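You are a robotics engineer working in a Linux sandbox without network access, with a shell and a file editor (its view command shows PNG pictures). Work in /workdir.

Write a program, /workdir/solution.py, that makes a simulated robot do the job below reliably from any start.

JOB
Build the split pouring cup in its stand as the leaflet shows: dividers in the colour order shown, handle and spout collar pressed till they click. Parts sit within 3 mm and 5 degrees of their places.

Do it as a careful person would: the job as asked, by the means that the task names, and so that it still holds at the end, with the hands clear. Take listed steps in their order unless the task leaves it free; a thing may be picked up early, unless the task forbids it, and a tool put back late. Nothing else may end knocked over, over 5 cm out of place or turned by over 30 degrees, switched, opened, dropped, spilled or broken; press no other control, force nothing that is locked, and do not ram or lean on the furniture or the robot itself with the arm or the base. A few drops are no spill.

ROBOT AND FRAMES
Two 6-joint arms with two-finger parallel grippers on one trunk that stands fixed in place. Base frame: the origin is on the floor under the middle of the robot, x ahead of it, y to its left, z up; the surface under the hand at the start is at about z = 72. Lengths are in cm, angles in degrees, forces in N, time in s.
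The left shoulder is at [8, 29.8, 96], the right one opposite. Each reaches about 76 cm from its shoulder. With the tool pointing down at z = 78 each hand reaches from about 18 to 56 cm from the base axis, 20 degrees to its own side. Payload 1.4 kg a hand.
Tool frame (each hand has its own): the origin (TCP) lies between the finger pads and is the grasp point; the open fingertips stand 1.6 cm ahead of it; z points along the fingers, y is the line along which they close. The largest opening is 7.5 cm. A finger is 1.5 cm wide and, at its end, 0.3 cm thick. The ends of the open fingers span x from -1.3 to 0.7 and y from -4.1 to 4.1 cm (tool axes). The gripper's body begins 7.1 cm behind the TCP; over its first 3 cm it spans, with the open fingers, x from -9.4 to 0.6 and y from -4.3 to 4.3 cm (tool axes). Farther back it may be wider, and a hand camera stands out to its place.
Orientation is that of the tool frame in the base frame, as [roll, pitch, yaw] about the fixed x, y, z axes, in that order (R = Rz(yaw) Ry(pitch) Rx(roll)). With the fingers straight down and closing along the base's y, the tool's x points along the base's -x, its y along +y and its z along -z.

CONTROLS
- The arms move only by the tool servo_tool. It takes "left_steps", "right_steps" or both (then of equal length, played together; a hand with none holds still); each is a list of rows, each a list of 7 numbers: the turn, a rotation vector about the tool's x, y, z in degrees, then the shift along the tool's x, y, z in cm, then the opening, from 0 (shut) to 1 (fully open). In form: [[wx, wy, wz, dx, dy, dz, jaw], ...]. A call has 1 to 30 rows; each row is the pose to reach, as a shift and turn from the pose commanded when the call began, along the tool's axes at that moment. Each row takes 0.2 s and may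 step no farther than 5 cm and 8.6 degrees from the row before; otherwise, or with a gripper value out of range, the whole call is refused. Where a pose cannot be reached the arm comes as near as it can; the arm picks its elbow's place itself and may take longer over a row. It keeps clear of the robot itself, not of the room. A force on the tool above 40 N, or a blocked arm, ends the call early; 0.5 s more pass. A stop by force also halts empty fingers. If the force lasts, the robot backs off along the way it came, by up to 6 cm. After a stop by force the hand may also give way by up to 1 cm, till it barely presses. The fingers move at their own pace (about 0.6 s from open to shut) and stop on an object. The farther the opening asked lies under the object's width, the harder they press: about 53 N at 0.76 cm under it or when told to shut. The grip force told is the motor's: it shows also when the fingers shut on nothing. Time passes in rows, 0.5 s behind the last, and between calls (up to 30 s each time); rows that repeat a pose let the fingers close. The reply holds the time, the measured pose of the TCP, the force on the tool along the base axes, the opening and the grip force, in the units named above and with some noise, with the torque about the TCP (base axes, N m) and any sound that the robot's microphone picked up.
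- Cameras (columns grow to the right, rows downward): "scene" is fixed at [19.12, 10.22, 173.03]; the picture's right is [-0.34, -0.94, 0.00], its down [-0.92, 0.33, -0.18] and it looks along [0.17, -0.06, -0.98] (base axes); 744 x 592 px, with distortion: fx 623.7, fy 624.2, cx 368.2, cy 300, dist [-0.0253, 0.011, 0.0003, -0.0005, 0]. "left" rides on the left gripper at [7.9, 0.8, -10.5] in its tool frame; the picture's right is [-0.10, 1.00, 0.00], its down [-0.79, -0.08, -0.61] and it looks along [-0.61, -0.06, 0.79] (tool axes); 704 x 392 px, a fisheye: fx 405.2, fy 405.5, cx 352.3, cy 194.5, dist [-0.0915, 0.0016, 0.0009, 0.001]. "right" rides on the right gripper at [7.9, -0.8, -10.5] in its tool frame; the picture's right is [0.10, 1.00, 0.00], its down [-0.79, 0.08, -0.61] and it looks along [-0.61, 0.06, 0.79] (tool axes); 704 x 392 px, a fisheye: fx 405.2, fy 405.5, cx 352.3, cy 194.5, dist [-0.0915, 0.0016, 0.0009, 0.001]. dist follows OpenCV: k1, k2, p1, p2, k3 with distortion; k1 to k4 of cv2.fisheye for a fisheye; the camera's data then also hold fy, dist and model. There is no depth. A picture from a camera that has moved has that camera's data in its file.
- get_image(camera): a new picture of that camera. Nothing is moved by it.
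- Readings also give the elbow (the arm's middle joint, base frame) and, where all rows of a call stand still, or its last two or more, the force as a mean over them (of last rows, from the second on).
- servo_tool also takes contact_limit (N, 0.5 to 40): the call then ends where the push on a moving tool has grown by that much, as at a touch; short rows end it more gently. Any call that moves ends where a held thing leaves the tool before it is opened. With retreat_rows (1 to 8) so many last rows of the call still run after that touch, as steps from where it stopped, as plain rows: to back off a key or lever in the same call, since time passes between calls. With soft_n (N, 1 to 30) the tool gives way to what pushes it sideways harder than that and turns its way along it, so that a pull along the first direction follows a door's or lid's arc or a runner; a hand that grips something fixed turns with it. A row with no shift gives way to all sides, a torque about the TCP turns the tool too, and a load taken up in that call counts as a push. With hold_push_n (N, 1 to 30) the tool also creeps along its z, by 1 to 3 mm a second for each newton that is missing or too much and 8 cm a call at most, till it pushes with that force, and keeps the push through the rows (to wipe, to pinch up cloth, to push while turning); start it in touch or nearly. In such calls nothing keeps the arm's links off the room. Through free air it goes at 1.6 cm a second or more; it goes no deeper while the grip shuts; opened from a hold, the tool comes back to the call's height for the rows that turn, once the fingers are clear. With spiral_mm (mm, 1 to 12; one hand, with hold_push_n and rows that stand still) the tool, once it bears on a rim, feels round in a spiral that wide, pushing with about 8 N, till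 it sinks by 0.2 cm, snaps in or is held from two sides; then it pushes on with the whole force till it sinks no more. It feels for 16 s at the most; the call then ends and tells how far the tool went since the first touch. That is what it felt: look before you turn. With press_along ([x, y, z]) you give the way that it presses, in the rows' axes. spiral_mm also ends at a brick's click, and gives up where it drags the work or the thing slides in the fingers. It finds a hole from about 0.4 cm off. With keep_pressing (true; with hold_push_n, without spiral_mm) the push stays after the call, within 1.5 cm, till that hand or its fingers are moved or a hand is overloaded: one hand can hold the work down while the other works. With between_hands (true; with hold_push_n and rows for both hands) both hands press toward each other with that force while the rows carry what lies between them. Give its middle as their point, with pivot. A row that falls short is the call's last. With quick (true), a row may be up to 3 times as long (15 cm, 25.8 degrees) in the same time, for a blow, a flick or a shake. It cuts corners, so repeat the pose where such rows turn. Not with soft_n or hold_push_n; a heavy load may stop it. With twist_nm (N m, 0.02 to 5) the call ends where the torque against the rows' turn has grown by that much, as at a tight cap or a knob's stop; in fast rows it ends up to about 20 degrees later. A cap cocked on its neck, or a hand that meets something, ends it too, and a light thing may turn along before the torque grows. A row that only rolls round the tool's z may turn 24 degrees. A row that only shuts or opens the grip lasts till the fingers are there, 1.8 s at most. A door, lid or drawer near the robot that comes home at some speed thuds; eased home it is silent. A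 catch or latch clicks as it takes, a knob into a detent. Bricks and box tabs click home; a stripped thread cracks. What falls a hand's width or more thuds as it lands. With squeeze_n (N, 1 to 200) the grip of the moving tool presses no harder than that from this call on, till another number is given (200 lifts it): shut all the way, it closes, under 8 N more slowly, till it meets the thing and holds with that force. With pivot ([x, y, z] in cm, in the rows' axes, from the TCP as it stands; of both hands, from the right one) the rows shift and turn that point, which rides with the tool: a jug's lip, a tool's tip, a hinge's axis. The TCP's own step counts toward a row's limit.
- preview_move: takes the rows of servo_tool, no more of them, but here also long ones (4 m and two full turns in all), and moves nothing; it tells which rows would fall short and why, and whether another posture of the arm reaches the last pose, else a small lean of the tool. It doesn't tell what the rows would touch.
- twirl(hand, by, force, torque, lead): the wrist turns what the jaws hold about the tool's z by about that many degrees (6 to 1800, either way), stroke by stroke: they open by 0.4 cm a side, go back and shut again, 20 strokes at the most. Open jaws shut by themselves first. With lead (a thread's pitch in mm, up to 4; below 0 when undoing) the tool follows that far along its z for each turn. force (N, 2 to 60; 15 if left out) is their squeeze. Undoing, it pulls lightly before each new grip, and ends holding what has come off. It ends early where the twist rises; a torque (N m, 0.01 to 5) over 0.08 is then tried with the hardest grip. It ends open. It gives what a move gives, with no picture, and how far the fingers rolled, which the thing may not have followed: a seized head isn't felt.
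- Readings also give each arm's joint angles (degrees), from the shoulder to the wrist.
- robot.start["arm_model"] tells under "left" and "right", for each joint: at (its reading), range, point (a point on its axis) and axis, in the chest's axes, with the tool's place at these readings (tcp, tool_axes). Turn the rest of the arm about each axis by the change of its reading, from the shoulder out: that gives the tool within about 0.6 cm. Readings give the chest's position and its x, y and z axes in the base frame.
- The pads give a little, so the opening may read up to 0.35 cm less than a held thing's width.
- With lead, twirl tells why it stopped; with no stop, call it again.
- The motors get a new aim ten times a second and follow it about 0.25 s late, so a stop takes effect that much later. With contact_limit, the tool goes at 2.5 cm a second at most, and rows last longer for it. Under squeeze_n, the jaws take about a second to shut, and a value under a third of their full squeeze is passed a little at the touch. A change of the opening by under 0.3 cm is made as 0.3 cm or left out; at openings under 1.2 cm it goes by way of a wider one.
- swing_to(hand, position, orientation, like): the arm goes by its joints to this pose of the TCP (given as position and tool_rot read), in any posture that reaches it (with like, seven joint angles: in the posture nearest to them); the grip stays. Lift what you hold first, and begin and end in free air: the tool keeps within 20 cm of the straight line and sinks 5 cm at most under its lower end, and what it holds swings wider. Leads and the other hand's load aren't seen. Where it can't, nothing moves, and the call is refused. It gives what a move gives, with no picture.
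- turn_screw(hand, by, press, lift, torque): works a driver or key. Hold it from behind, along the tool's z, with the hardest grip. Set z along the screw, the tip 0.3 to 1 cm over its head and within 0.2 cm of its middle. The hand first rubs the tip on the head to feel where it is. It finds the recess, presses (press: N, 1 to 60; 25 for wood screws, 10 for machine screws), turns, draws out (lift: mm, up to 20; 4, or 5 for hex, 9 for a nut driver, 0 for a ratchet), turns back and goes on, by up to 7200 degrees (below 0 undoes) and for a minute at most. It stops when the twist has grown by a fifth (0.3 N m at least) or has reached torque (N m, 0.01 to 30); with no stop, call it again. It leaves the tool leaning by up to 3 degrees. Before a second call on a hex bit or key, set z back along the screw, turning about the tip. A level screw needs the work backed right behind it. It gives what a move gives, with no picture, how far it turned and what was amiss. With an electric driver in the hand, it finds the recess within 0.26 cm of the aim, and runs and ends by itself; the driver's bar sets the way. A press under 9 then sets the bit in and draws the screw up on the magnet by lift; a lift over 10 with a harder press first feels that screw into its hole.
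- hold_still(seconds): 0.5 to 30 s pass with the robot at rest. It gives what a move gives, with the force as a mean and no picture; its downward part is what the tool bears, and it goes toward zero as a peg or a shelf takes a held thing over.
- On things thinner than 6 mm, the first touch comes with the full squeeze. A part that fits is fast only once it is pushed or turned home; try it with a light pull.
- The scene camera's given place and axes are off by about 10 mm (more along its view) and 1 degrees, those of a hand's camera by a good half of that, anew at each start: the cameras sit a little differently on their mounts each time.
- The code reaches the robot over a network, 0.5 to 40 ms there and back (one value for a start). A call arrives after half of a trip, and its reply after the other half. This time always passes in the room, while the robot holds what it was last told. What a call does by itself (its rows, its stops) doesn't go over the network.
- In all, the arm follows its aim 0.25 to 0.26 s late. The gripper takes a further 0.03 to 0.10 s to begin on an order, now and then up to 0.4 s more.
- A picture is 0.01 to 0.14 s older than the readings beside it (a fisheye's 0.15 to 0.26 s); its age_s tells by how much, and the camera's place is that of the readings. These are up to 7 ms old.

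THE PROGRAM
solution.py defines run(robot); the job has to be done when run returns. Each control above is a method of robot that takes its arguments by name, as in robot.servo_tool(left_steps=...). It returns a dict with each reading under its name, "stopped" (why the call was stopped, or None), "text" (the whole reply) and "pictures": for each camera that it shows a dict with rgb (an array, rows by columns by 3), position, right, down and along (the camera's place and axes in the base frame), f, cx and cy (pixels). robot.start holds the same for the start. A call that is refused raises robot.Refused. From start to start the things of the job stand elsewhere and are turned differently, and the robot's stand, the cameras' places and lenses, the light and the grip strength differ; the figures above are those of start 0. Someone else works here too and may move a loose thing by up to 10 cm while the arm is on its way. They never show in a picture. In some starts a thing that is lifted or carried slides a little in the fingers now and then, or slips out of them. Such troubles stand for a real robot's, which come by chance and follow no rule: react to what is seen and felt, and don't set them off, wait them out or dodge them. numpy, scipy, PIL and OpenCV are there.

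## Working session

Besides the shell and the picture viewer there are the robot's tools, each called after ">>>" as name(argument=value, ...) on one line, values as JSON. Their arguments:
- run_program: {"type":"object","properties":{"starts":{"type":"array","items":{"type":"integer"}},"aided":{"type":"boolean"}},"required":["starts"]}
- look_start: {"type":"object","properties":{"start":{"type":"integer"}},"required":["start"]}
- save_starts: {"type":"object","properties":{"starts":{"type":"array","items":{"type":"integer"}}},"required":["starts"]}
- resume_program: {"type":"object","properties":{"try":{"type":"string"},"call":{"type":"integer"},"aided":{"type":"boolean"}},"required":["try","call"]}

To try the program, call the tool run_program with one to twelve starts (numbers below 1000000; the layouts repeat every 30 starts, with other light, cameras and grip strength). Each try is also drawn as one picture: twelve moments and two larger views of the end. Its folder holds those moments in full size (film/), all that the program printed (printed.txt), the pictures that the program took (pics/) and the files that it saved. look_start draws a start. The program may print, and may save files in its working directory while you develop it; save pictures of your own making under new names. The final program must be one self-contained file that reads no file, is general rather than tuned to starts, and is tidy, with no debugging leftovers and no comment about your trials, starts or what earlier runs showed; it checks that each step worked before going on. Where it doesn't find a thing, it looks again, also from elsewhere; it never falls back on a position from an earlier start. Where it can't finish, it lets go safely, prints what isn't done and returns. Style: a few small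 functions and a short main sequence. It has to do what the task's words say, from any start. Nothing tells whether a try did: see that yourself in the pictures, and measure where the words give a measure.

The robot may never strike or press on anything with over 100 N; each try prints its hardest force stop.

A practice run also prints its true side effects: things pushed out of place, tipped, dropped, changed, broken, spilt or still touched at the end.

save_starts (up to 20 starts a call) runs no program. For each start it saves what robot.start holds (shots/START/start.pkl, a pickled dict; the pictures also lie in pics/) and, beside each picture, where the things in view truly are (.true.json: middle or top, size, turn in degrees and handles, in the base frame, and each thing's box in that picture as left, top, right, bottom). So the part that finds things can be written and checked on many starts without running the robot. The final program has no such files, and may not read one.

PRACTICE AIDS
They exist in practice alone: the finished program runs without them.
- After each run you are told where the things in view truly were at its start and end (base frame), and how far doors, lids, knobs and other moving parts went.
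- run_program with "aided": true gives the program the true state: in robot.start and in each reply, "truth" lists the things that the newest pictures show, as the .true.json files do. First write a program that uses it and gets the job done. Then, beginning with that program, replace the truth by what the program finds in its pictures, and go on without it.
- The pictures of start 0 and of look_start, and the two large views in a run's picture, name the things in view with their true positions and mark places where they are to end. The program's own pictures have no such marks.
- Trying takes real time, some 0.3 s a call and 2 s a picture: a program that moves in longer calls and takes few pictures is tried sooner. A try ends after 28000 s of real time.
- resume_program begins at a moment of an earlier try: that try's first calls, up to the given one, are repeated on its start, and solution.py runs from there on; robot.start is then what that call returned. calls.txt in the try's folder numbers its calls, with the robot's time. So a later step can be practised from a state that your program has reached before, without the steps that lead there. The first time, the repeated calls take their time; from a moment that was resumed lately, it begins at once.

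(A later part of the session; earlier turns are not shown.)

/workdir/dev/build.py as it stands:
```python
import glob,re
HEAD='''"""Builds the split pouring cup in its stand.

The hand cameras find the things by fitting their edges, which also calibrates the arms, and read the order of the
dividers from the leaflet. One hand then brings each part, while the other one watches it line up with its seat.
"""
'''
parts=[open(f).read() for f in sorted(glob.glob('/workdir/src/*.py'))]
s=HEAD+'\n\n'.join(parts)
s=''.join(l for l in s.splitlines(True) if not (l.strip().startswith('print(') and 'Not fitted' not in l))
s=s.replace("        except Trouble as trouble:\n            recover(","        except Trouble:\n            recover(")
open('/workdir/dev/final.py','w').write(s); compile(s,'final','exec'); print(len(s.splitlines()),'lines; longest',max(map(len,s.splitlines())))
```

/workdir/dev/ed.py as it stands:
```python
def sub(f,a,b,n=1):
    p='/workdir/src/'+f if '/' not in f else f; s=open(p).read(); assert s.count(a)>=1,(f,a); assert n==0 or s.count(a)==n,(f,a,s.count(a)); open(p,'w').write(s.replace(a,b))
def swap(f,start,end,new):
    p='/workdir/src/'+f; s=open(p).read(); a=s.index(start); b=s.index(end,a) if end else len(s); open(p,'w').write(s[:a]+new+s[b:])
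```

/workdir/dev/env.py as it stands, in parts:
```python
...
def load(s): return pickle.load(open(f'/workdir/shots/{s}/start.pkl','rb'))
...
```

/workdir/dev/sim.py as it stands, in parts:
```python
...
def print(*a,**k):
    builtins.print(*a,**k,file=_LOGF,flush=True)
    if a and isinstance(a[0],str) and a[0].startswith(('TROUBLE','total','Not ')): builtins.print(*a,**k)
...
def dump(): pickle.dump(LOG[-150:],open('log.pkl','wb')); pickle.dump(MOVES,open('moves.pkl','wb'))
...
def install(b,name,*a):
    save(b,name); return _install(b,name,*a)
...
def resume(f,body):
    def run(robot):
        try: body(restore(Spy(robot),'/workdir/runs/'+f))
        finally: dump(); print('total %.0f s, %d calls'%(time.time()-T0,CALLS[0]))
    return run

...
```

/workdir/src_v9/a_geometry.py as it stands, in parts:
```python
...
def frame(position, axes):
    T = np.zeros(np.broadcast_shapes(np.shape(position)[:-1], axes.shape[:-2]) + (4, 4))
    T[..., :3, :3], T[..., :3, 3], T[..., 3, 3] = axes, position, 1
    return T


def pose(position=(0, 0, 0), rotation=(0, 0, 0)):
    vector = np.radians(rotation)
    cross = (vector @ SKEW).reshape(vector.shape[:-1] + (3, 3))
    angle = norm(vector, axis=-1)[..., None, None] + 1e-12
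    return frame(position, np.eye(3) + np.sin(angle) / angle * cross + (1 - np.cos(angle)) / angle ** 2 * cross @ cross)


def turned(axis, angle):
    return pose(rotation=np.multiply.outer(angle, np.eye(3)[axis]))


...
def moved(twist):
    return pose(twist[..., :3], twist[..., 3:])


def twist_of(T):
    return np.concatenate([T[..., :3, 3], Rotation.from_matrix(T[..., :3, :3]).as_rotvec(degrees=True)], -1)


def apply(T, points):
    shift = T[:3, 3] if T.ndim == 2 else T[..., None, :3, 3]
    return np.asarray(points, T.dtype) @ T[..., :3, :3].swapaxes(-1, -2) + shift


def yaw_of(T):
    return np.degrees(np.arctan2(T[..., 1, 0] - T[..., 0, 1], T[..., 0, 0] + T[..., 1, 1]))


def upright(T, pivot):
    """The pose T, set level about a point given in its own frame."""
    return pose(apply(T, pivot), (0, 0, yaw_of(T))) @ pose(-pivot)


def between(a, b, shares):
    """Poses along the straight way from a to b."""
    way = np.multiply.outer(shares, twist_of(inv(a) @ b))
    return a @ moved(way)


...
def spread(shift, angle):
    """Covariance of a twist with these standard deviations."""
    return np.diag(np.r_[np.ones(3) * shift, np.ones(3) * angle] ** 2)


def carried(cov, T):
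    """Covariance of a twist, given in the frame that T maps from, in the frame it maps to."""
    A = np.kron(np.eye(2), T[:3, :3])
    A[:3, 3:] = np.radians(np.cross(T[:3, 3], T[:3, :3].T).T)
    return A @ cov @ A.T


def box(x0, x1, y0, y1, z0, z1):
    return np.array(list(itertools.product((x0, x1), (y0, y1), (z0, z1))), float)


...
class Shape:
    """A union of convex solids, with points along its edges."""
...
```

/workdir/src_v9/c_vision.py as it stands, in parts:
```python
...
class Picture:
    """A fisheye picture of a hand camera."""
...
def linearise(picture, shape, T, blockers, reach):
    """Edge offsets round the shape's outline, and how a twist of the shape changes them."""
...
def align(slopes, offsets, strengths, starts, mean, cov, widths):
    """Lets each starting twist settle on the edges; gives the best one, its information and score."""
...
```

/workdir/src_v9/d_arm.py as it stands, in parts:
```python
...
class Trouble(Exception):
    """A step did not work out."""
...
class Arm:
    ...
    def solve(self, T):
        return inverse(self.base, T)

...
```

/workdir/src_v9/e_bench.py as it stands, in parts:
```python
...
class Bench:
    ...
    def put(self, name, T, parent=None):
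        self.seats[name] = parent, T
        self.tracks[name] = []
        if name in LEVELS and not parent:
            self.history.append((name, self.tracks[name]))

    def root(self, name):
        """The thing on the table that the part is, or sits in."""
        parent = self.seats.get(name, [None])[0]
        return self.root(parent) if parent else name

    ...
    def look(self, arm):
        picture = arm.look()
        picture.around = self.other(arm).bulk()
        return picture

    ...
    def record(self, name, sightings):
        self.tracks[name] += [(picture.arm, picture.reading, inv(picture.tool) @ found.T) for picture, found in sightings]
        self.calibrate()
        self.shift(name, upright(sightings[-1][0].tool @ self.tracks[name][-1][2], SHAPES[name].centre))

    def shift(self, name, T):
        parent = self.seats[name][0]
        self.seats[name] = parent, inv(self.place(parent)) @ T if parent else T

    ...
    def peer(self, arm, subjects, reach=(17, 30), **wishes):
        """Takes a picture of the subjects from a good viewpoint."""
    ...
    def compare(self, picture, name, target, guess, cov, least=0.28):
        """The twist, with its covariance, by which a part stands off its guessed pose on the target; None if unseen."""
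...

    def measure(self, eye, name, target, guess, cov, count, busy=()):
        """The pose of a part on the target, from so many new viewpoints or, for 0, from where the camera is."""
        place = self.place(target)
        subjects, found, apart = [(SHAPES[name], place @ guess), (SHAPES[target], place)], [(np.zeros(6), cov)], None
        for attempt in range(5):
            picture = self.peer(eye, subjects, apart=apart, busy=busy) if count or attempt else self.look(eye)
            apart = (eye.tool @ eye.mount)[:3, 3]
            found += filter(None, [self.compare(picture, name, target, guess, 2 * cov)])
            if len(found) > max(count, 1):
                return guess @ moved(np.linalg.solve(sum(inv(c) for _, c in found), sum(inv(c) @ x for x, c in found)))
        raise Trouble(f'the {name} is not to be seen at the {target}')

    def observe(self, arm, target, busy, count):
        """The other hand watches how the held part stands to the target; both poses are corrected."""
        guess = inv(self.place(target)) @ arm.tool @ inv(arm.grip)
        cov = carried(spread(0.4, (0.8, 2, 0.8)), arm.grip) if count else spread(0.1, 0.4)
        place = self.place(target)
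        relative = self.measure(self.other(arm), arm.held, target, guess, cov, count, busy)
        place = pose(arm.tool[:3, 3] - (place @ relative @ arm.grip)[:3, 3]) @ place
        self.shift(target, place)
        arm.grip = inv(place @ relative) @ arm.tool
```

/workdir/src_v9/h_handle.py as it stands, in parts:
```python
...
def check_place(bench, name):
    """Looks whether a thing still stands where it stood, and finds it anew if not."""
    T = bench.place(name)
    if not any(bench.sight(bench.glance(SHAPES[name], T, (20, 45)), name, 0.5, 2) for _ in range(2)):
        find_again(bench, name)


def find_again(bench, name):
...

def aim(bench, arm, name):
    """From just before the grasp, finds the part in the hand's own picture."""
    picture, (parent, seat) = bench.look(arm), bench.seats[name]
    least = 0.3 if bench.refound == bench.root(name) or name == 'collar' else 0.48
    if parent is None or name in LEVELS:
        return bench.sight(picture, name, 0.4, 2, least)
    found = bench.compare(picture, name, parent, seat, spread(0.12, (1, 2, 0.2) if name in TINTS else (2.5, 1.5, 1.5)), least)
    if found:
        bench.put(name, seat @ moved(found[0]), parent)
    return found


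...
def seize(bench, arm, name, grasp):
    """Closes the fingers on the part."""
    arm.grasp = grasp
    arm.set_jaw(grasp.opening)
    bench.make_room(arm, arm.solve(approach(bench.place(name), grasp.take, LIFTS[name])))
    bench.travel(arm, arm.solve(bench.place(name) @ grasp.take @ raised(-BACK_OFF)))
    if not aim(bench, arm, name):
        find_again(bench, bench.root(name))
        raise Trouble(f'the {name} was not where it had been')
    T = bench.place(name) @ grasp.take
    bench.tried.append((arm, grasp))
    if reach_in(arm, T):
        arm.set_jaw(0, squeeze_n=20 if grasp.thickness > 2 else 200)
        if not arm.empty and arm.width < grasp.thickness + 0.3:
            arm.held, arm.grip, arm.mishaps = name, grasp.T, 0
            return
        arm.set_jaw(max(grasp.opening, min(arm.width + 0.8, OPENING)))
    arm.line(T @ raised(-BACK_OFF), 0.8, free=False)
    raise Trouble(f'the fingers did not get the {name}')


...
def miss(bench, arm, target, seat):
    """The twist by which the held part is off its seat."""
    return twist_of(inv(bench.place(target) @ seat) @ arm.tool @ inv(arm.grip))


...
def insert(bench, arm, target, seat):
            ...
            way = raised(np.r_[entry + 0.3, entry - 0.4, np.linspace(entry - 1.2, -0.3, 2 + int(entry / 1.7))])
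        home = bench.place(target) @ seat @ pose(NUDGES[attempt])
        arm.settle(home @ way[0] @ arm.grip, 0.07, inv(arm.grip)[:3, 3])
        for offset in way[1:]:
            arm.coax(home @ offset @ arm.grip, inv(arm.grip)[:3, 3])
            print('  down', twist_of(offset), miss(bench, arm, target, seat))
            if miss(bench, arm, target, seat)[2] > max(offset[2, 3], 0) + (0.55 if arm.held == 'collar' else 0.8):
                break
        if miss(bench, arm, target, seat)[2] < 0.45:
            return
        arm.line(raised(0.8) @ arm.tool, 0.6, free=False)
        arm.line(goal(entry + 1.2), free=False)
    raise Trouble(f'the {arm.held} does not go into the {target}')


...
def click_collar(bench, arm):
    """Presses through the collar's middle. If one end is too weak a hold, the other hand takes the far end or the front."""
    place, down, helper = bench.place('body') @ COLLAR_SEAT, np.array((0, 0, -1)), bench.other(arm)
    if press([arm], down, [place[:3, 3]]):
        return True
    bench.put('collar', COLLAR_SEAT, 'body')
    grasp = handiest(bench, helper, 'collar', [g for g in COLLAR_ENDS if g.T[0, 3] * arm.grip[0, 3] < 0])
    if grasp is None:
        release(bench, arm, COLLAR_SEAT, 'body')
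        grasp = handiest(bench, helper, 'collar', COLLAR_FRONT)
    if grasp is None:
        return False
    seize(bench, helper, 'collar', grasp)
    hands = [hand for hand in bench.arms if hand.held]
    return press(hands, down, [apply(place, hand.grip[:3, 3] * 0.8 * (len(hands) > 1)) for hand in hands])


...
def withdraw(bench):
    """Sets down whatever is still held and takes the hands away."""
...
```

View /workdir/v/a.png

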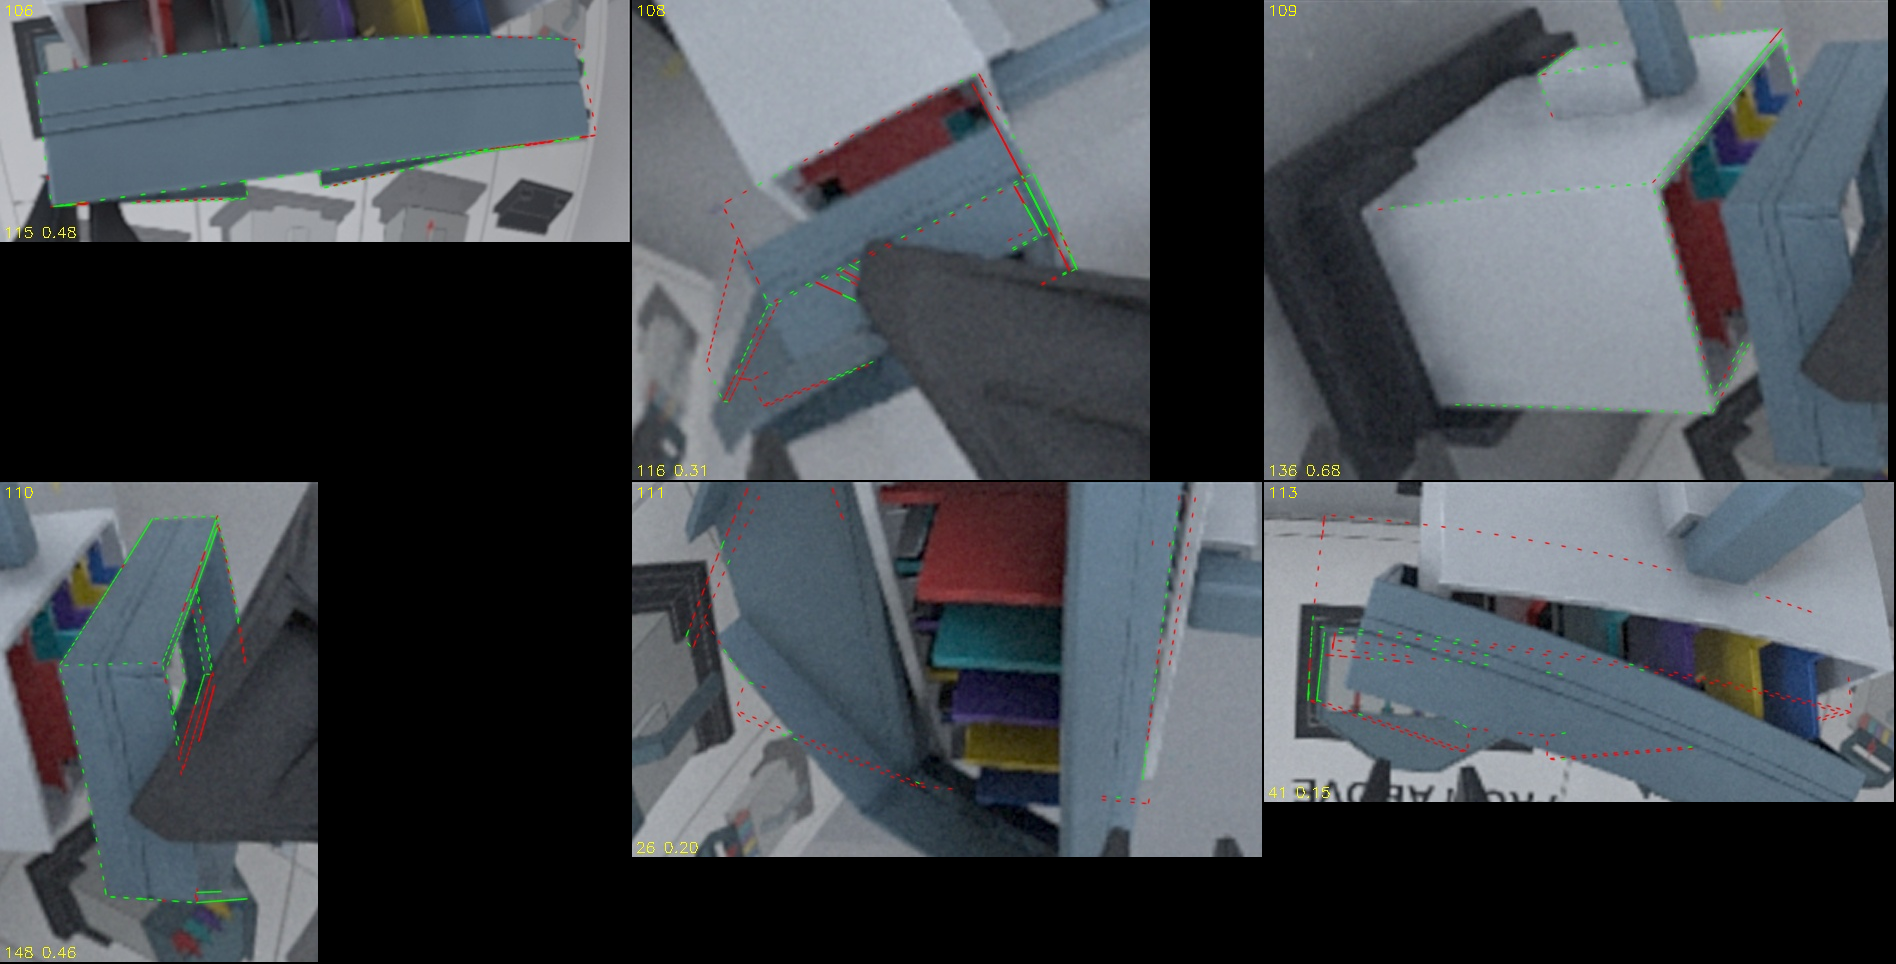

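```bash
cd /workdir; cat > dev/t_pairs.py <<'E'
exec(open('/workdir/dev/env.py').read())
import re
rows=[]
for f in sorted(glob.glob('/workdir/runs/0[456]*_start*/log.txt')):
    if int(f.split('/')[-2][:3])<46: continue
    L=open(f).read().split('\n'); buf=[]
    for l in L:
        m=re.match(r'\s+f(\d+) <(\d+)> (\w) (\w+) (\d+) ([\d.]+) \[(.*)\]',l)
        if m: buf.append((int(m[1]),int(m[2]),m[3],m[4],int(m[5]),float(m[6]),np.array(m[7].split(),float)))
        elif l.startswith('  seen') or l.startswith('  result') or l.startswith('  down') or l.startswith('=='):
            if l.startswith('  seen'):
                parts=[b for a,b in zip(buf,buf[1:]) if a[1]==b[1] and b[5]>.24 and b[4]>12]
                if len(parts)>=2:
                    a,b=parts[-2:]; sh=SHAPES[a[3]]
                    d=norm(apply(moved(a[6]),sh.corners)-apply(moved(b[6]),sh.corners),axis=1)
                    rows.append((f.split('/')[-2],a[0],b[0],a[3],a[5],b[5],d.max(),norm((a[6]-b[6])[:3]),a[6]-b[6]))
            buf=[]
for kind in ('body','div','handle','collar'):
    R=[r for r in rows if (r[3] if r[3] not in TINTS else 'div')==kind]
    print(kind,len(R),'corner',np.percentile([r[6] for r in R],[50,75,90,95,99]),'origin',np.percentile([r[7] for r in R],[50,75,90,95,99]))
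    for r in sorted(R,key=lambda r:-r[7])[:7]: print('   ',*r[:6],'%.2f %.2f'%r[6:8],r[8])
E
OMP_NUM_THREADS=1 python dev/t_pairs.py
```

```text
body 54 corner [0.25 0.35 0.47 0.73 1.01] origin [0.15 0.22 0.39 0.66 0.95]
    053_start178 27 29 body 0.78 0.78 1.08 1.02 [-0.97 -0.08  0.31  0.58 -0.19  0.12]
    061_start214 16 19 body 0.7 0.71 0.95 0.89 [-0.1   0.88 -0.09  2.53 -1.79  0.18]
    061_start232 9 11 body 0.77 0.6 0.92 0.84 [-0.11 -0.06 -0.83 -0.44 -0.52  0.08]
    046_start133 24 26 body 0.64 0.61 0.62 0.56 [0.02 0.22 0.52 0.51 0.37 0.06]
    059_start186 5 7 body 0.77 0.75 0.60 0.56 [-0.54 -0.08 -0.14 -0.73  0.85 -0.46]
    047_start140 30 32 body 0.79 0.64 0.43 0.40 [-0.2  -0.15 -0.31  0.35  0.08  0.17]
    047_start137 11 13 body 0.78 0.75 0.47 0.38 [ 0.1  -0.28 -0.24  0.61 -0.2  -0.06]
div 211 corner [0.17 0.22 0.3  0.36 0.44] origin [0.14 0.18 0.26 0.31 0.43]
    046_start127 20 22 blue 0.54 0.6 0.49 0.48 [-0.44  0.12 -0.15  0.07  0.03  0.28]
    047_start140 47 49 blue 0.58 0.79 0.48 0.44 [-0.3  -0.09 -0.31  0.72  0.09  0.43]
    061_start238 39 41 yellow 0.7 0.59 0.44 0.44 [-0.05  0.39 -0.19  0.34 -0.17 -0.07]
    059_start192 61 63 teal 0.52 0.53 0.39 0.37 [ 0.27 -0.23  0.12  0.5  -0.52  0.51]
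    061_start215 74 76 red 0.51 0.53 0.37 0.35 [-0.31  0.14 -0.09  0.22  0.23  0.67]
    059_start190 61 63 teal 0.56 0.59 0.36 0.35 [ 0.27 -0.22  0.04 -0.03 -0.27  0.4 ]
    061_start219 49 51 yellow 0.56 0.63 0.36 0.35 [-0.3   0.06 -0.17 -0.01  0.02  0.35]
handle 45 corner [0.18 0.26 0.37 0.59 0.79] origin [0.14 0.23 0.34 0.49 0.7 ]
    046_start133 128 130 handle 0.39 0.35 0.83 0.82 [-0.69  0.12 -0.42 -1.51  0.14 -0.29]
    061_start231 87 89 handle 0.45 0.46 0.73 0.55 [-0.04  0.3   0.46 -1.87  0.07  0.35]
    059_start192 87 89 handle 0.4 0.41 0.63 0.52 [ 0.19 -0.34  0.35 -0.84 -0.62  0.93]
    061_start232 87 89 handle 0.41 0.39 0.39 0.37 [0.18 0.04 0.32 0.68 0.55 0.28]
    047_start136 92 94 handle 0.49 0.53 0.37 0.34 [-0.33  0.01 -0.09 -1.16 -0.04 -0.31]
    059_start186 83 85 handle 0.42 0.46 0.35 0.33 [ 0.22  0.08  0.23  0.53  0.46 -0.28]
    047_start140 120 122 handle 0.5 0.53 0.32 0.29 [ 0.19  0.03  0.22  0.07 -1.3  -0.36]
collar 42 corner [0.27 0.45 0.68 0.76 1.33] origin [0.23 0.42 0.54 0.65 1.12]
    061_start221 108 110 collar 0.31 0.46 1.55 1.36 [-0.24 -0.39 -1.28 -1.13  0.45  2.8 ]
    046_start120 101 103 collar 0.43 0.48 1.03 0.78 [-0.24  0.05 -0.74  3.38 -0.64 -0.64]
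    061_start215 97 99 collar 0.52 0.5 0.69 0.65 [-0.51 -0.07 -0.4   0.24 -0.23 -0.24]
    047_start149 101 103 collar 0.51 0.48 0.76 0.65 [ 0.22  0.54  0.29 -0.14  0.45 -0.73]
    047_start137 100 103 collar 0.53 0.51 0.69 0.54 [-0.51 -0.08  0.16  1.05 -0.9   0.49]
    053_start141 107 109 collar 0.51 0.49 0.56 0.53 [-0.22  0.48  0.02  0.53  0.23 -0.23]
    061_start232 101 103 collar 0.39 0.41 0.59 0.51 [ 0.2  -0.37  0.29  0.11  0.16 -0.74]
```

```bash
cd /workdir; cat > dev/t_pairs2.py <<'E'
exec(open('/workdir/dev/env.py').read())
import re,types
rows=[]
def cov_of(e):
    p=Picture(e['data'],types.SimpleNamespace(reading=None)); 
    def shp(s,cache={}):
        k=np.array(s[0]).tobytes()+bytes([len(s)])
        if k not in cache: cache[k]=Shape(s,step=50)
        return cache[k]
    p.blockers=[(shp(s),T) for s,T in e['own']]
    sl,off,st=linearise(p,SHAPES[e['name']],e['T'],[(shp(s),T) for s,T in e['bl']],2)
    x,info,sup=align(sl,off,st,np.zeros((1,6)),twist_of(inv(e['T'])@e['guess']),e['cov'],(0.7,))
    return inv(info)
for d in sorted(glob.glob('/workdir/runs/0*_start*')):
    if int(d.split('/')[-1][:3]) not in (59,61) or not os.path.exists(d+'/log.pkl'): continue
    LOG=pickle.load(open(d+'/log.pkl','rb')); L=open(d+'/log.txt').read().split('\n'); buf=[]
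    n=max(int(m[1]) for l in L for m in [re.match(r'\s+f(\d+) <',l)] if m)+1; o=n-len(LOG)
    for l in L:
        m=re.match(r'\s+f(\d+) <(\d+)> (\w) (\w+) (\d+) ([\d.]+) \[(.*)\]',l)
        if m: buf.append((int(m[1]),int(m[2]),m[3],m[4],int(m[5]),float(m[6]),np.array(m[7].split(),float)))
        elif l.startswith(('  seen','  result','  down','==')):
            if l.startswith('  seen'):
                parts=[b for a,b in zip(buf,buf[1:]) if a[1]==b[1] and b[5]>.24 and b[4]>12]
                if len(parts)>=2 and parts[-2][0]>o:
                    X=[]
                    for a in parts[-2:]:
                        e,t=LOG[a[0]-o],LOG[a[0]-1-o]; rel=inv(t['T'])@e['T']
                        X.append((a[6],cov_of(e)+carried(cov_of(t),inv(rel))+spread(0.03,(0.2,0.2,3 if a[3] in TINTS else 0.2))))
                    a,b=parts[-2:]; df=X[0][0]-X[1][0]; C=X[0][1]+X[1][1]
                    rows.append((d.split('/')[-1],a[0],b[0],a[3],a[5],b[5],df@inv(C)@df,df@inv(C+spread(.1,.5))@df,df,np.sqrt(np.diag(C))))
            buf=[]
pickle.dump(rows,open('/workdir/v/pairs.pkl','wb'))
for kind in ('body','div','handle','collar'):
    R=[r for r in rows if (r[3] if r[3] not in TINTS else 'div')==kind]
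    print(kind,len(R),np.percentile([r[6] for r in R],[50,75,90,95,99]),np.percentile([r[7] for r in R],[50,75,90,95,99]))
    for r in sorted(R,key=lambda r:-r[7])[:5]: print('   ',*r[:6],'%.1f %.1f'%r[6:8],r[8],r[9])
E
OMP_NUM_THREADS=1 timeout 550 python dev/t_pairs2.py
```

```text
Traceback (most recent call last):
  File "/workdir/dev/t_pairs2.py", line 17, in <module>
    n=max(int(m[1]) for l in L for m in [re.match(r'\s+f(\d+) <',l)] if m)+1; o=n-len(LOG)
      ~~~^^^^^^^^^^^^^^^^^^^^^^^^^^^^^^^^^^^^^^^^^^^^^^^^^^^^^^^^^^^^^^^^^
ValueError: max() iterable argument is empty
```

```bash
cd /workdir; sed -i 's/n=max(int(m\[1\]) for l in L for m in \[re.match(r.\\s+f(\\d+) <.,l)\] if m)+1/n=max([0]+[int(m[1]) for l in L for m in [re.match(r"\\s+f(\\d+) <",l)] if m])+1/' dev/t_pairs2.py; grep -n "n=max" dev/t_pairs2.py; OMP_NUM_THREADS=1 timeout 550 python dev/t_pairs2.py
```

```text
17:    n=max([0]+[int(m[1]) for l in L for m in [re.match(r"\s+f(\d+) <",l)] if m])+1; o=n-len(LOG)
body 20 [  4.52   7.69  27.41 106.57 250.9 ] [ 1.98  2.79 12.33 35.81 66.74]
    061_start214 16 19 body 0.7 0.71 287.0 74.5 [-0.1   0.88 -0.09  2.53 -1.79  0.18] [0.08 0.06 0.2  0.87 0.77 0.38]
    061_start232 9 11 body 0.77 0.6 97.1 33.8 [-0.11 -0.06 -0.83 -0.44 -0.52  0.08] [0.11 0.08 0.12 0.66 0.57 0.46]
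    059_start186 5 7 body 0.77 0.75 19.7 10.0 [-0.54 -0.08 -0.14 -0.73  0.85 -0.46] [0.17 0.07 0.14 0.53 0.63 0.4 ]
    059_start197 9 11 body 0.65 0.68 16.4 6.7 [ 0.06  0.12  0.22 -1.12  0.49 -0.34] [0.12 0.08 0.08 0.58 0.45 0.47]
    061_start224 7 9 body 0.75 0.78 12.1 3.2 [-0.09  0.14  0.11 -0.37 -0.03 -0.22] [0.15 0.08 0.12 0.67 0.52 0.43]
div 86 [ 1.67  3.    4.93  6.29 12.67] [0.88 1.55 2.34 3.15 4.96]
    059_start191 39 41 yellow 0.61 0.7 12.3 5.8 [ 0.14 -0.2  -0.21 -0.12  0.45 -0.29] [0.14 0.07 0.17 0.62 1.06 4.39]
    059_start190 22 24 blue 0.52 0.69 14.7 4.8 [ 0.06 -0.21 -0.15  0.32  0.03 -0.55] [0.17 0.1  0.11 0.69 1.13 4.42]
    059_start190 61 63 teal 0.56 0.59 6.3 3.3 [ 0.27 -0.22  0.04 -0.03 -0.27  0.4 ] [0.17 0.11 0.11 0.75 1.06 4.39]
    061_start221 77 79 red 0.55 0.59 7.3 3.3 [-0.03 -0.26 -0.08  0.04  0.47 -0.59] [0.17 0.13 0.1  0.82 1.07 4.37]
    061_start224 20 22 blue 0.73 0.57 6.1 3.2 [ 0.16  0.08  0.07  1.16  0.14 -0.58] [0.14 0.14 0.1  0.83 0.96 4.37]
handle 17 [ 3.77  4.66 10.16 24.87 48.41] [ 2.42  3.03  5.9  12.08 19.4 ]
    061_start231 87 89 handle 0.45 0.46 54.3 21.2 [-0.04  0.3   0.46 -1.87  0.07  0.35] [0.17 0.3  0.15 1.1  1.01 1.03]
    059_start192 87 89 handle 0.4 0.41 17.5 9.8 [ 0.19 -0.34  0.35 -0.84 -0.62  0.93] [0.18 0.15 0.12 0.79 1.03 1.06]
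    061_start232 87 89 handle 0.41 0.39 4.7 3.3 [0.18 0.04 0.32 0.68 0.55 0.28] [0.17 0.06 0.17 0.65 1.06 0.97]
    059_start197 87 89 handle 0.46 0.41 4.4 3.3 [ 0.15  0.05  0.07  0.13 -1.51 -1.47] [0.19 0.05 0.14 0.65 1.14 1.06]
    059_start190 87 89 handle 0.48 0.44 4.7 3.0 [ 0.17  0.04  0.09  0.05 -1.54 -0.42] [0.2  0.11 0.09 0.67 1.05 0.99]
collar 16 [  6.09  10.53  30.92 155.59 437.77] [  3.05   5.69  13.97  44.84 112.48]
    061_start221 108 110 collar 0.31 0.46 508.3 129.4 [-0.24 -0.39 -1.28 -1.13  0.45  2.8 ] [0.2  0.08 0.09 0.68 0.63 0.63]
    061_start215 97 99 collar 0.52 0.5 38.0 16.7 [-0.51 -0.07 -0.4   0.24 -0.23 -0.24] [0.09 0.07 0.16 0.86 0.7  0.44]
    061_start232 101 103 collar 0.39 0.41 23.8 11.3 [ 0.2  -0.37  0.29  0.11  0.16 -0.74] [0.18 0.13 0.09 0.59 0.46 0.62]
    061_start231 101 103 collar 0.38 0.54 12.4 5.8 [ 0.15  0.04  0.33 -0.5   0.36 -0.64] [0.17 0.12 0.13 0.71 0.63 0.56]
    059_start186 97 99 collar 0.47 0.47 9.9 5.7 [-0.27  0.28 -0.16  0.39  0.21 -0.28] [0.23 0.14 0.11 0.64 0.53 0.6 ]
```

```bash
cd /workdir; cat > dev/t_last.py <<'E'
import glob,re,numpy as np
np.set_printoptions(precision=2,suppress=True,linewidth=170)
for f in sorted(glob.glob('/workdir/runs/0*_start*/log.txt')):
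    if int(f.split('/')[-2][:3]) not in (46,47,53,59,61): continue
    t=open(f).read()
    if 'checkpoint collar_picked' not in t: continue
    L=t[t.index('checkpoint collar_picked'):].split('\n'); out=[]
    for a,b in zip(L,L[1:]):
        if a.startswith('  down') and not b.startswith('  down'): out.append(re.findall(r'\[(.*?)\]',a)[1].split()[:3]+(['P'] if b.startswith('  press') else []))
    P=[l for l in L if l.startswith('  press')]
    dr=[np.linalg.norm(np.array(re.findall(r'\[(.*?)\]',l)[0].split(),float)[:3]) for l in P]
    print(f.split('/')[-2],out,len(P),'drift %.2f'%max(dr or [0]),P and P[-1].split()[1:3],P and P[-1].split()[-1],len({l.split()[1] for l in P}))
E
python dev/t_last.py
```

```text
046_start120 [['0.05', '0.02', '-0.09', 'P']] 5 drift 0.59 ['left', '15.0'] True 1
046_start122 [['0.06', '-0.07', '0.11', 'P']] 5 drift 0.69 ['left', '15.0'] True 1
046_start124 [['0.01', '0.03', '0.11', 'P']] 4 drift 0.62 ['left', '12.0'] True 1
046_start126 [['-0.04', '0.22', '0.13', 'P']] 5 drift 0.64 ['left', '15.0'] True 1
046_start127 [['0.1', '0.14', '0.16', 'P']] 5 drift 0.67 ['left', '15.0'] True 1
046_start133 [['0.03', '0.21', '0.03', 'P']] 5 drift 0.87 ['left', '15.0'] True 1
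046_start134 [['-0.06', '0.11', '-0.', 'P']] 4 drift 0.55 ['left', '12.0'] True 1
046_start135 [['-0.49', '-0.6', '1.05'], ['-0.67', '0.13', '0.96'], ['-0.64', '0.1', '0.77'], ['-0.59', '0.1', '0.72'], ['0.39', '0.04', '0.71'], ['0.47', '0.07', '0.53'], ['0.38', '0.05', '0.31'], ['0.02', '0.11', '0.21']] 6 drift 0.86 ['left', '18.0'] True 1
047_start136 [['0.07', '0.01', '0.15', 'P'], ['-0.04', '0.', '0.1', 'P']] 24 drift 1.32 ['right', '24.0'] True 2
047_start137 [['-0.13', '0.33', '0.33', 'P']] 7 drift 1.39 ['left', '21.0'] False 1
047_start139 [['-0.02', '0.11', '-0.05', 'P']] 8 drift 0.83 ['left', '24.0'] True 1
047_start140 [['-0.02', '0.03', '-0.03', 'P']] 5 drift 0.75 ['left', '15.0'] True 1
047_start141 [['-0.01', '0.', '-0.01', 'P']] 6 drift 0.77 ['left', '18.0'] True 1
047_start144 [['0.11', '-0.13', '0.65'], ['-0.06', '0.06', '0.12', 'P']] 4 drift 0.55 ['left', '12.0'] True 1
047_start147 [['-0.03', '0.1', '-0.02', 'P']] 6 drift 1.01 ['left', '18.0'] True 1
047_start149 [['-0.08', '-0.', '-0.06', 'P']] 7 drift 1.09 ['left', '21.0'] True 1
053_start138 [['0.06', '0.15', '-0.01', 'P']] 5 drift 0.76 ['left', '15.0'] True 1
053_start141 [['-0.09', '-0.04', '0.02', 'P']] 5 drift 0.80 ['left', '15.0'] True 1
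053_start143 [['-0.02', '-0.01', '0.07', 'P']] 5 drift 0.55 ['left', '15.0'] True 1
053_start147 [['-0.03', '0.03', '0.05', 'P']] 12 drift 0.98 ['right', '18.0'] True 2
053_start159 [['-0.02', '-0.', '-0.03', 'P']] 7 drift 1.51 ['left', '21.0'] True 1
053_start160 [['0.06', '-0.01', '0.04', 'P']] 5 drift 0.80 ['left', '15.0'] True 1
053_start161 [['-0.03', '-0.05', '-0.03', 'P']] 5 drift 1.20 ['left', '15.0'] True 1
053_start178 [['-0.02', '0.06', '0.05', 'P']] 4 drift 0.76 ['left', '12.0'] True 1
059_start186 [['-0.04', '0.08', '0.07', 'P']] 3 drift 0.48 ['left', '9.0'] True 1
059_start189 [['-0.01', '0.07', '0.11', 'P']] 7 drift 1.58 ['left', '21.0'] True 1
059_start190 [['0.03', '0.06', '0.1', 'P']] 4 drift 0.70 ['left', '12.0'] True 1
059_start192 [['-0.01', '-0.', '0.09', 'P']] 5 drift 0.82 ['left', '15.0'] True 1
059_start197 [['0.', '0.11', '0.19', 'P']] 4 drift 0.53 ['left', '12.0'] True 1
059_start203 [['0.03', '0.05', '-0.14', 'P']] 6 drift 0.81 ['left', '18.0'] True 1
061_start214 [['-0.01', '-0.03', '0.13', 'P']] 4 drift 0.64 ['left', '12.0'] True 1
061_start215 [['0.2', '0.05', '0.21', 'P']] 4 drift 0.59 ['left', '12.0'] True 1
061_start218 [['0.06', '0.13', '0.11', 'P']] 26 drift 1.30 ['right', '13.5'] False 2
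061_start219 [['0.01', '0.22', '0.15', 'P']] 5 drift 0.84 ['left', '15.0'] True 1
061_start221 [['-0.05', '0.6', '0.41', 'P']] 6 drift 1.24 ['left', '18.0'] False 1
061_start224 [['-0.03', '0.03', '-0.', 'P']] 6 drift 0.99 ['left', '18.0'] True 1
061_start230 [['0.04', '0.05', '0.17', 'P']] 6 drift 1.01 ['left', '18.0'] True 1
061_start231 [['-0.12', '0.09', '0.04', 'P']] 4 drift 0.59 ['left', '12.0'] True 1
061_start232 [['-0.06', '0.02', '0.04', 'P']] 4 drift 0.78 ['left', '12.0'] True 1
061_start238 [['-0.12', '0.05', '0.04', 'P']] 5 drift 0.85 ['left', '15.0'] True 1
```

```bash
cd /workdir; cat dev/ed.py; cat > /tmp/e1.py <<'E'
exec(open('/workdir/dev/ed.py').read())
swap('e_bench.py','    def measure(self','    def observe(self','''    def measure(self, eye, name, target, guess, cov, count, busy=()):
        """The pose of a part on the target, as so many new viewpoints agree on it or, for 0, from where the camera is."""
        place = self.place(target)
        subjects, seen, apart = [(SHAPES[name], place @ guess), (SHAPES[target], place)], [], None
        for attempt in range(6):
            picture = self.peer(eye, subjects, apart=apart, busy=busy) if count or attempt else self.look(eye)
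            apart = (eye.tool @ eye.mount)[:3, 3]
            seen += filter(None, [self.compare(picture, name, target, guess, 2 * cov)])
            alike = [(np.zeros(6), cov)] + [other for other in seen if agree(other, seen[-1])]
            if len(alike) > max(count, 1):
                return guess @ moved(np.linalg.solve(sum(inv(c) for _, c in alike), sum(inv(c) @ x for x, c in alike)))
        raise Trouble(f'the {name} is not to be seen at the {target}')

''')
sub('a_geometry.py','def box(x0','''def agree(a, b):
    """Whether two twists, each with its covariance, can be one and the same."""
    return (a[0] - b[0]) @ inv(a[1] + b[1] + spread(0.1, 0.5)) @ (a[0] - b[0]) < 10


def box(x0''')
sub('e_bench.py','''        self.shift(name, upright(sightings[-1][0].tool @ self.tracks[name][-1][2], SHAPES[name].centre))
''','''        T, before = sightings[-1][0].tool @ self.tracks[name][-1][2], self.place(name)
        self.shift(name, tilted_like(before, T, SHAPES[name].centre))
''')
swap('a_geometry.py','def upright(','def between(','''def tilted_like(model, T, pivot):
    """The pose T, given the tilt of another one by a turn about a point in its own frame."""
    return frame(apply(T, pivot), (turned(2, yaw_of(T) - yaw_of(model)) @ model)[:3, :3]) @ pose(-pivot)


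''')
sub('h_handle.py','''def aim(bench''','''def look_again(bench, eye, name):
    """Finds anew a part that is not where it should be: in the stand, or on the table with all that it sits in."""
    if bench.root(name) != 'stand':
        return find_again(bench, bench.root(name))
    parent, seat = bench.seats[name]
    check_place(bench, 'stand')
    bench.put(name, bench.measure(eye, name, parent, seat, spread(0.8, 5), 2), parent)


def aim(bench''')
sub('h_handle.py','''        find_again(bench, bench.root(name))
        raise Trouble(f'the {name} was not where''','''        look_again(bench, arm, name)
        raise Trouble(f'the {name} was not where''')
sub('h_handle.py','''        if miss(bench, arm, target, seat)[2] < 0.45:
            return''','''        if norm(miss(bench, arm, target, seat)[:3] * (1 if arm.held == 'collar' else (0, 0, 0.9))) < 0.4:
            return''')
sub('h_handle.py','''    bench.put('collar', COLLAR_SEAT, 'body')
''','''    bench.observe(arm, 'body', (), 2)
    print('  seen', miss(bench, arm, 'body', COLLAR_SEAT))
    if norm(miss(bench, arm, 'body', COLLAR_SEAT)[:3]) > 0.5:
        raise Trouble('the collar is not on the rim')
    bench.put('collar', COLLAR_SEAT, 'body')
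''')
E
python /tmp/e1.py; grep -n upright src/*.py dev/*.py | head
```

```text
def sub(f,a,b,n=1):
    p='/workdir/src/'+f if '/' not in f else f; s=open(p).read(); assert s.count(a)>=1,(f,a); assert n==0 or s.count(a)==n,(f,a,s.count(a)); open(p,'w').write(s.replace(a,b))
def swap(f,start,end,new):
    p='/workdir/src/'+f; s=open(p).read(); a=s.index(start); b=s.index(end,a) if end else len(s); open(p,'w').write(s[:a]+new+s[b:])
dev/final.py:63:def upright(T, pivot):
dev/final.py:737:        self.shift(name, upright(sightings[-1][0].tool @ self.tracks[name][-1][2], SHAPES[name].centre))
```

```bash
cd /workdir; diff -r src_v9 src; python dev/build.py
```

```text
diff -r src_v9/a_geometry.py src/a_geometry.py
58,60c58,60
< def upright(T, pivot):
<     """The pose T, set level about a point given in its own frame."""
<     return pose(apply(T, pivot), (0, 0, yaw_of(T))) @ pose(-pivot)
---
> def tilted_like(model, T, pivot):
>     """The pose T, given the tilt of another one by a turn about a point in its own frame."""
>     return frame(apply(T, pivot), (turned(2, yaw_of(T) - yaw_of(model)) @ model)[:3, :3]) @ pose(-pivot)
82a83,87
> 
> 
> def agree(a, b):
>     """Whether two twists, each with its covariance, can be one and the same."""
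>     return (a[0] - b[0]) @ inv(a[1] + b[1] + spread(0.1, 0.5)) @ (a[0] - b[0]) < 10
diff -r src_v9/e_bench.py src/e_bench.py
76c76,77
<         self.shift(name, upright(sightings[-1][0].tool @ self.tracks[name][-1][2], SHAPES[name].centre))
---
>         T, before = sightings[-1][0].tool @ self.tracks[name][-1][2], self.place(name)
>         self.shift(name, tilted_like(before, T, SHAPES[name].centre))
218c219
<         """The pose of a part on the target, from so many new viewpoints or, for 0, from where the camera is."""
---
>         """The pose of a part on the target, as so many new viewpoints agree on it or, for 0, from where the camera is."""
220,221c221,222
<         subjects, found, apart = [(SHAPES[name], place @ guess), (SHAPES[target], place)], [(np.zeros(6), cov)], None
<         for attempt in range(5):
---
>         subjects, seen, apart = [(SHAPES[name], place @ guess), (SHAPES[target], place)], [], None
>         for attempt in range(6):
224,226c225,228
<             found += filter(None, [self.compare(picture, name, target, guess, 2 * cov)])
<             if len(found) > max(count, 1):
<                 return guess @ moved(np.linalg.solve(sum(inv(c) for _, c in found), sum(inv(c) @ x for x, c in found)))
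---
>             seen += filter(None, [self.compare(picture, name, target, guess, 2 * cov)])
>             alike = [(np.zeros(6), cov)] + [other for other in seen if agree(other, seen[-1])]
>             if len(alike) > max(count, 1):
>                 return guess @ moved(np.linalg.solve(sum(inv(c) for _, c in alike), sum(inv(c) @ x for x, c in alike)))
diff -r src_v9/h_handle.py src/h_handle.py
27a28,36
> def look_again(bench, eye, name):
>     """Finds anew a part that is not where it should be: in the stand, or on the table with all that it sits in."""
>     if bench.root(name) != 'stand':
>         return find_again(bench, bench.root(name))
>     parent, seat = bench.seats[name]
>     check_place(bench, 'stand')
>     bench.put(name, bench.measure(eye, name, parent, seat, spread(0.8, 5), 2), parent)
> 
> 
57c66
<         find_again(bench, bench.root(name))
---
>         look_again(bench, arm, name)
141c150
<         if miss(bench, arm, target, seat)[2] < 0.45:
---
>         if norm(miss(bench, arm, target, seat)[:3] * (1 if arm.held == 'collar' else (0, 0, 0.9))) < 0.4:
173a183,186
>     bench.observe(arm, 'body', (), 2)
>     print('  seen', miss(bench, arm, 'body', COLLAR_SEAT))
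>     if norm(miss(bench, arm, 'body', COLLAR_SEAT)[:3]) > 0.5:
>         raise Trouble('the collar is not on the rim')
1480 lines; longest 131
```

```bash
cd /workdir; cat > solution.py <<'E'
exec(open('/workdir/dev/sim.py').read())
def go(b):
    try: install(b,'collar','body',COLLAR_SEAT)
    except Failure as e: print('Not ',e)
    withdraw(b)
run=resume('061_start221/ck585_collar_picked.pkl',go)
E
```

```text
(no output)
```

>>> resume_program(try="061_start221", call=585)

```text
start 221: the program ran to its end; ended at 1334 s after 55 calls; force stops 0; side effects: none; picture: runs/062_start221/film.png
truly, at the start (base frame, cm): split cup body middle [74.2, 0.7, 76.2], turned -61.0 degrees; blue divider middle [46.9, 2.6, 77.5], turned -126.0 degrees; yellow divider middle [42.7, -3.2, 77.5], turned -126.0 degrees; purple divider middle [40.6, -6.1, 77.5], turned -126.0 degrees; teal divider middle [49.1, 5.5, 77.5], turned -126.0 degrees; red divider middle [44.8, -0.3, 77.5], turned -126.0 degrees; cup handle middle [37.9, -10.0, 78.1], turned -126.0 degrees; spout collar middle [75.9, 19.7, 73.4], turned 82.0 degrees; divider holder middle [43.3, -2.4, 76.1], turned -126.0 degrees; yellow painting t-shirt middle [32.8, -40.6, 72.2], its own corners (two of the hem, then the upper outer ends) [[37.4, -68.7, 72.2], [60.9, -45.2, 72.2], [42.5, -14.6, 72.3], [6.8, -50.3, 72.3]], the middle of its top edge [18.5, -26.2, 72.2], 100% lying open; cup stand middle [63.3, -8.1, 74.1], turned -135.0 degrees
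truly, at the end (base frame, cm): split cup body middle [63.0, -7.7, 77.4], turned -135.0 degrees; blue divider middle [66.2, -5.4, 78.5], turned -135.0 degrees; yellow divider middle [64.8, -6.8, 78.5], turned -135.0 degrees; purple divider middle [63.4, -8.1, 78.5], turned -136.0 degrees; teal divider middle [62.1, -9.4, 78.5], turned -135.0 degrees; red divider middle [60.7, -10.8, 78.5], turned -135.0 degrees; cup handle middle [59.6, -4.3, 77.8], turned -135.0 degrees; spout collar middle [64.5, -9.2, 82.3], turned -135.0 degrees; yellow painting t-shirt middle [32.8, -40.6, 72.2], its own corners (two of the hem, then the upper outer ends) [[37.4, -68.7, 72.2], [60.9, -45.2, 72.2], [42.5, -14.6, 72.3], [6.8, -50.3, 72.3]], the middle of its top edge [18.5, -26.2, 72.2], 100% lying open; divider holder middle [43.0, -2.8, 76.1], turned -126.0 degrees
total 1287 s, 640 calls
```

```bash
cd /workdir; cut -c1-170 runs/062_start221/log.txt | head -50; cat > solution.py <<'E'
exec(open('/workdir/dev/sim.py').read())
def go(b):
    try: install(b,'collar','body',COLLAR_SEAT)
    except Failure as e: print('Not ',e)
    withdraw(b)
run=resume('061_start221/ck694_trouble.pkl',go)
E
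python - <<'E'
import pickle
st=pickle.load(open('/workdir/runs/061_start221/ck694_trouble.pkl','rb')); print([(a['held'],a['width']) for a in st['arms']], st['seats']['collar'])
E
```

```text
== checkpoint collar call 585 1148 s
== checkpoint collar_picked call 585 1148 s
   f000 <591> l collar 137 0.56 [ 0.08  0.12 -0.11  0.02 -1.1  -1.43]
   f001 <593> r body 79 0.60 [-0.24 -0.51 -0.23 -0.07 -0.29 -0.31]
   f002 <593> r collar 105 0.39 [ 0.38  0.5  -0.23 -0.31  0.26  2.01]
   f003 <596> r body 131 0.67 [-0.31 -0.43  0.12  0.04 -0.45  0.07]
   f004 <596> r collar 138 0.43 [ 0.17  0.61 -0.21 -0.31  0.05  0.8 ]
  seen [ 0.3   0.59  2.32 -0.59 -0.88 -0.36]
  down [-0.59 -0.59  1.    6.   -5.    0.  ] [-0.56 -0.61  1.07  5.93 -4.93 -0.  ]
  down [-0.59  0.31  1.    6.   -5.    0.  ] [-0.57  0.07  0.79  5.42 -4.96  0.01]
  down [-0.58  0.28  0.91  3.   -5.    0.  ] [-0.59  0.14  0.91  2.42 -5.18  0.06]
  down [-0.57  0.1   0.67  0.   -5.    0.  ] [-0.61  0.08  0.85  0.17 -5.07 -0.01]
  down [ 0.48  0.    0.67  0.   -5.    0.  ] [ 0.37  0.14  0.74  0.34 -4.83 -0.06]
  down [ 0.49  0.    0.41  0.   -2.5   0.  ] [ 0.43 -0.04  0.48 -0.   -2.53 -0.02]
  down [0.4  0.   0.15 0.   0.   0.  ] [ 0.43  0.01  0.29  0.08 -0.04  0.05]
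  down [ 0.   0.  -0.3  0.   0.   0. ] [ 0.02  0.1   0.04  0.3  -0.18 -0.22]
  press left 3.0 [ 0.01 -0.09 -0.05  0.08  0.2  -0.25] 0.45 False
  press left 6.0 [ 0.21 -0.29  0.01  0.48  0.58 -0.56] 0.45 False
  press left 9.0 [ 0.42 -0.41  0.15  0.8   0.66 -0.98] 0.45 False
   <631> heard: snap
  press left 12.0 [ 0.75 -0.66  0.19  1.35  0.9  -1.83] 0.45 True
total 1287 s, 640 calls
[(None, 1.46), (None, 1.29)] ('body', array([[1. , 0. , 0. , 0. ],
       [0. , 1. , 0. , 0. ],
       [0. , 0. , 1. , 7.7],
       [0. , 0. , 0. , 1. ]]))
```

>>> resume_program(try="061_start221", call=694)

```text
start 221: the program ran to its end; ended at 2639 s after 369 calls; force stops 0; side effects: none; picture: runs/063_start221/film.png
truly, at the start (base frame, cm): split cup body middle [74.2, 0.7, 76.2], turned -61.0 degrees; blue divider middle [46.9, 2.6, 77.5], turned -126.0 degrees; yellow divider middle [42.7, -3.2, 77.5], turned -126.0 degrees; purple divider middle [40.6, -6.1, 77.5], turned -126.0 degrees; teal divider middle [49.1, 5.5, 77.5], turned -126.0 degrees; red divider middle [44.8, -0.3, 77.5], turned -126.0 degrees; cup handle middle [37.9, -10.0, 78.1], turned -126.0 degrees; spout collar middle [75.9, 19.7, 73.4], turned 82.0 degrees; divider holder middle [43.3, -2.4, 76.1], turned -126.0 degrees; yellow painting t-shirt middle [32.8, -40.6, 72.2], its own corners (two of the hem, then the upper outer ends) [[37.4, -68.7, 72.2], [60.9, -45.2, 72.2], [42.5, -14.6, 72.3], [6.8, -50.3, 72.3]], the middle of its top edge [18.5, -26.2, 72.2], 100% lying open; cup stand middle [63.3, -8.1, 74.1], turned -135.0 degrees
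truly, at the end (base frame, cm): split cup body middle [62.9, -7.7, 77.4], turned -135.0 degrees; blue divider middle [66.1, -5.4, 78.5], turned -135.0 degrees; yellow divider middle [64.8, -6.8, 78.5], turned -135.0 degrees; purple divider middle [63.4, -8.1, 78.5], turned -135.0 degrees; teal divider middle [62.1, -9.5, 78.6], turned -135.0 degrees; red divider middle [60.7, -10.9, 78.6], turned -135.0 degrees; cup handle middle [59.6, -4.4, 77.8], turned -135.0 degrees; spout collar middle [64.4, -10.5, 82.0], turned -135.0 degrees; yellow painting t-shirt middle [32.8, -40.6, 72.2], its own corners (two of the hem, then the upper outer ends) [[37.4, -68.7, 72.2], [60.9, -45.2, 72.2], [42.5, -14.6, 72.3], [6.8, -50.3, 72.3]], the middle of its top edge [18.5, -26.2, 72.2], 100% lying open; divider holder middle [43.0, -2.8, 76.1], turned -126.0 degrees
TROUBLE the collar is not to be seen at the body
TROUBLE the collar is not to be seen at the body
TROUBLE the collar is not to be seen at the body
TROUBLE the collar is not to be seen at the body
TROUBLE the collar is not to be seen at the body
TROUBLE the collar is not to be seen at the body
TROUBLE the collar is not to be seen at the body
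TROUBLE the collar is not to be seen at the body
TROUBLE the collar is not to be seen at the body
TROUBLE the collar is not to be seen at the body
TROUBLE the collar is not to be seen at the body
TROUBLE the collar is not to be seen at the body
TROUBLE the collar is not to be seen at the body
TROUBLE the collar is not to be seen at the body
Not  the collar could not be brought to its place
total 1255 s, 1063 calls
```

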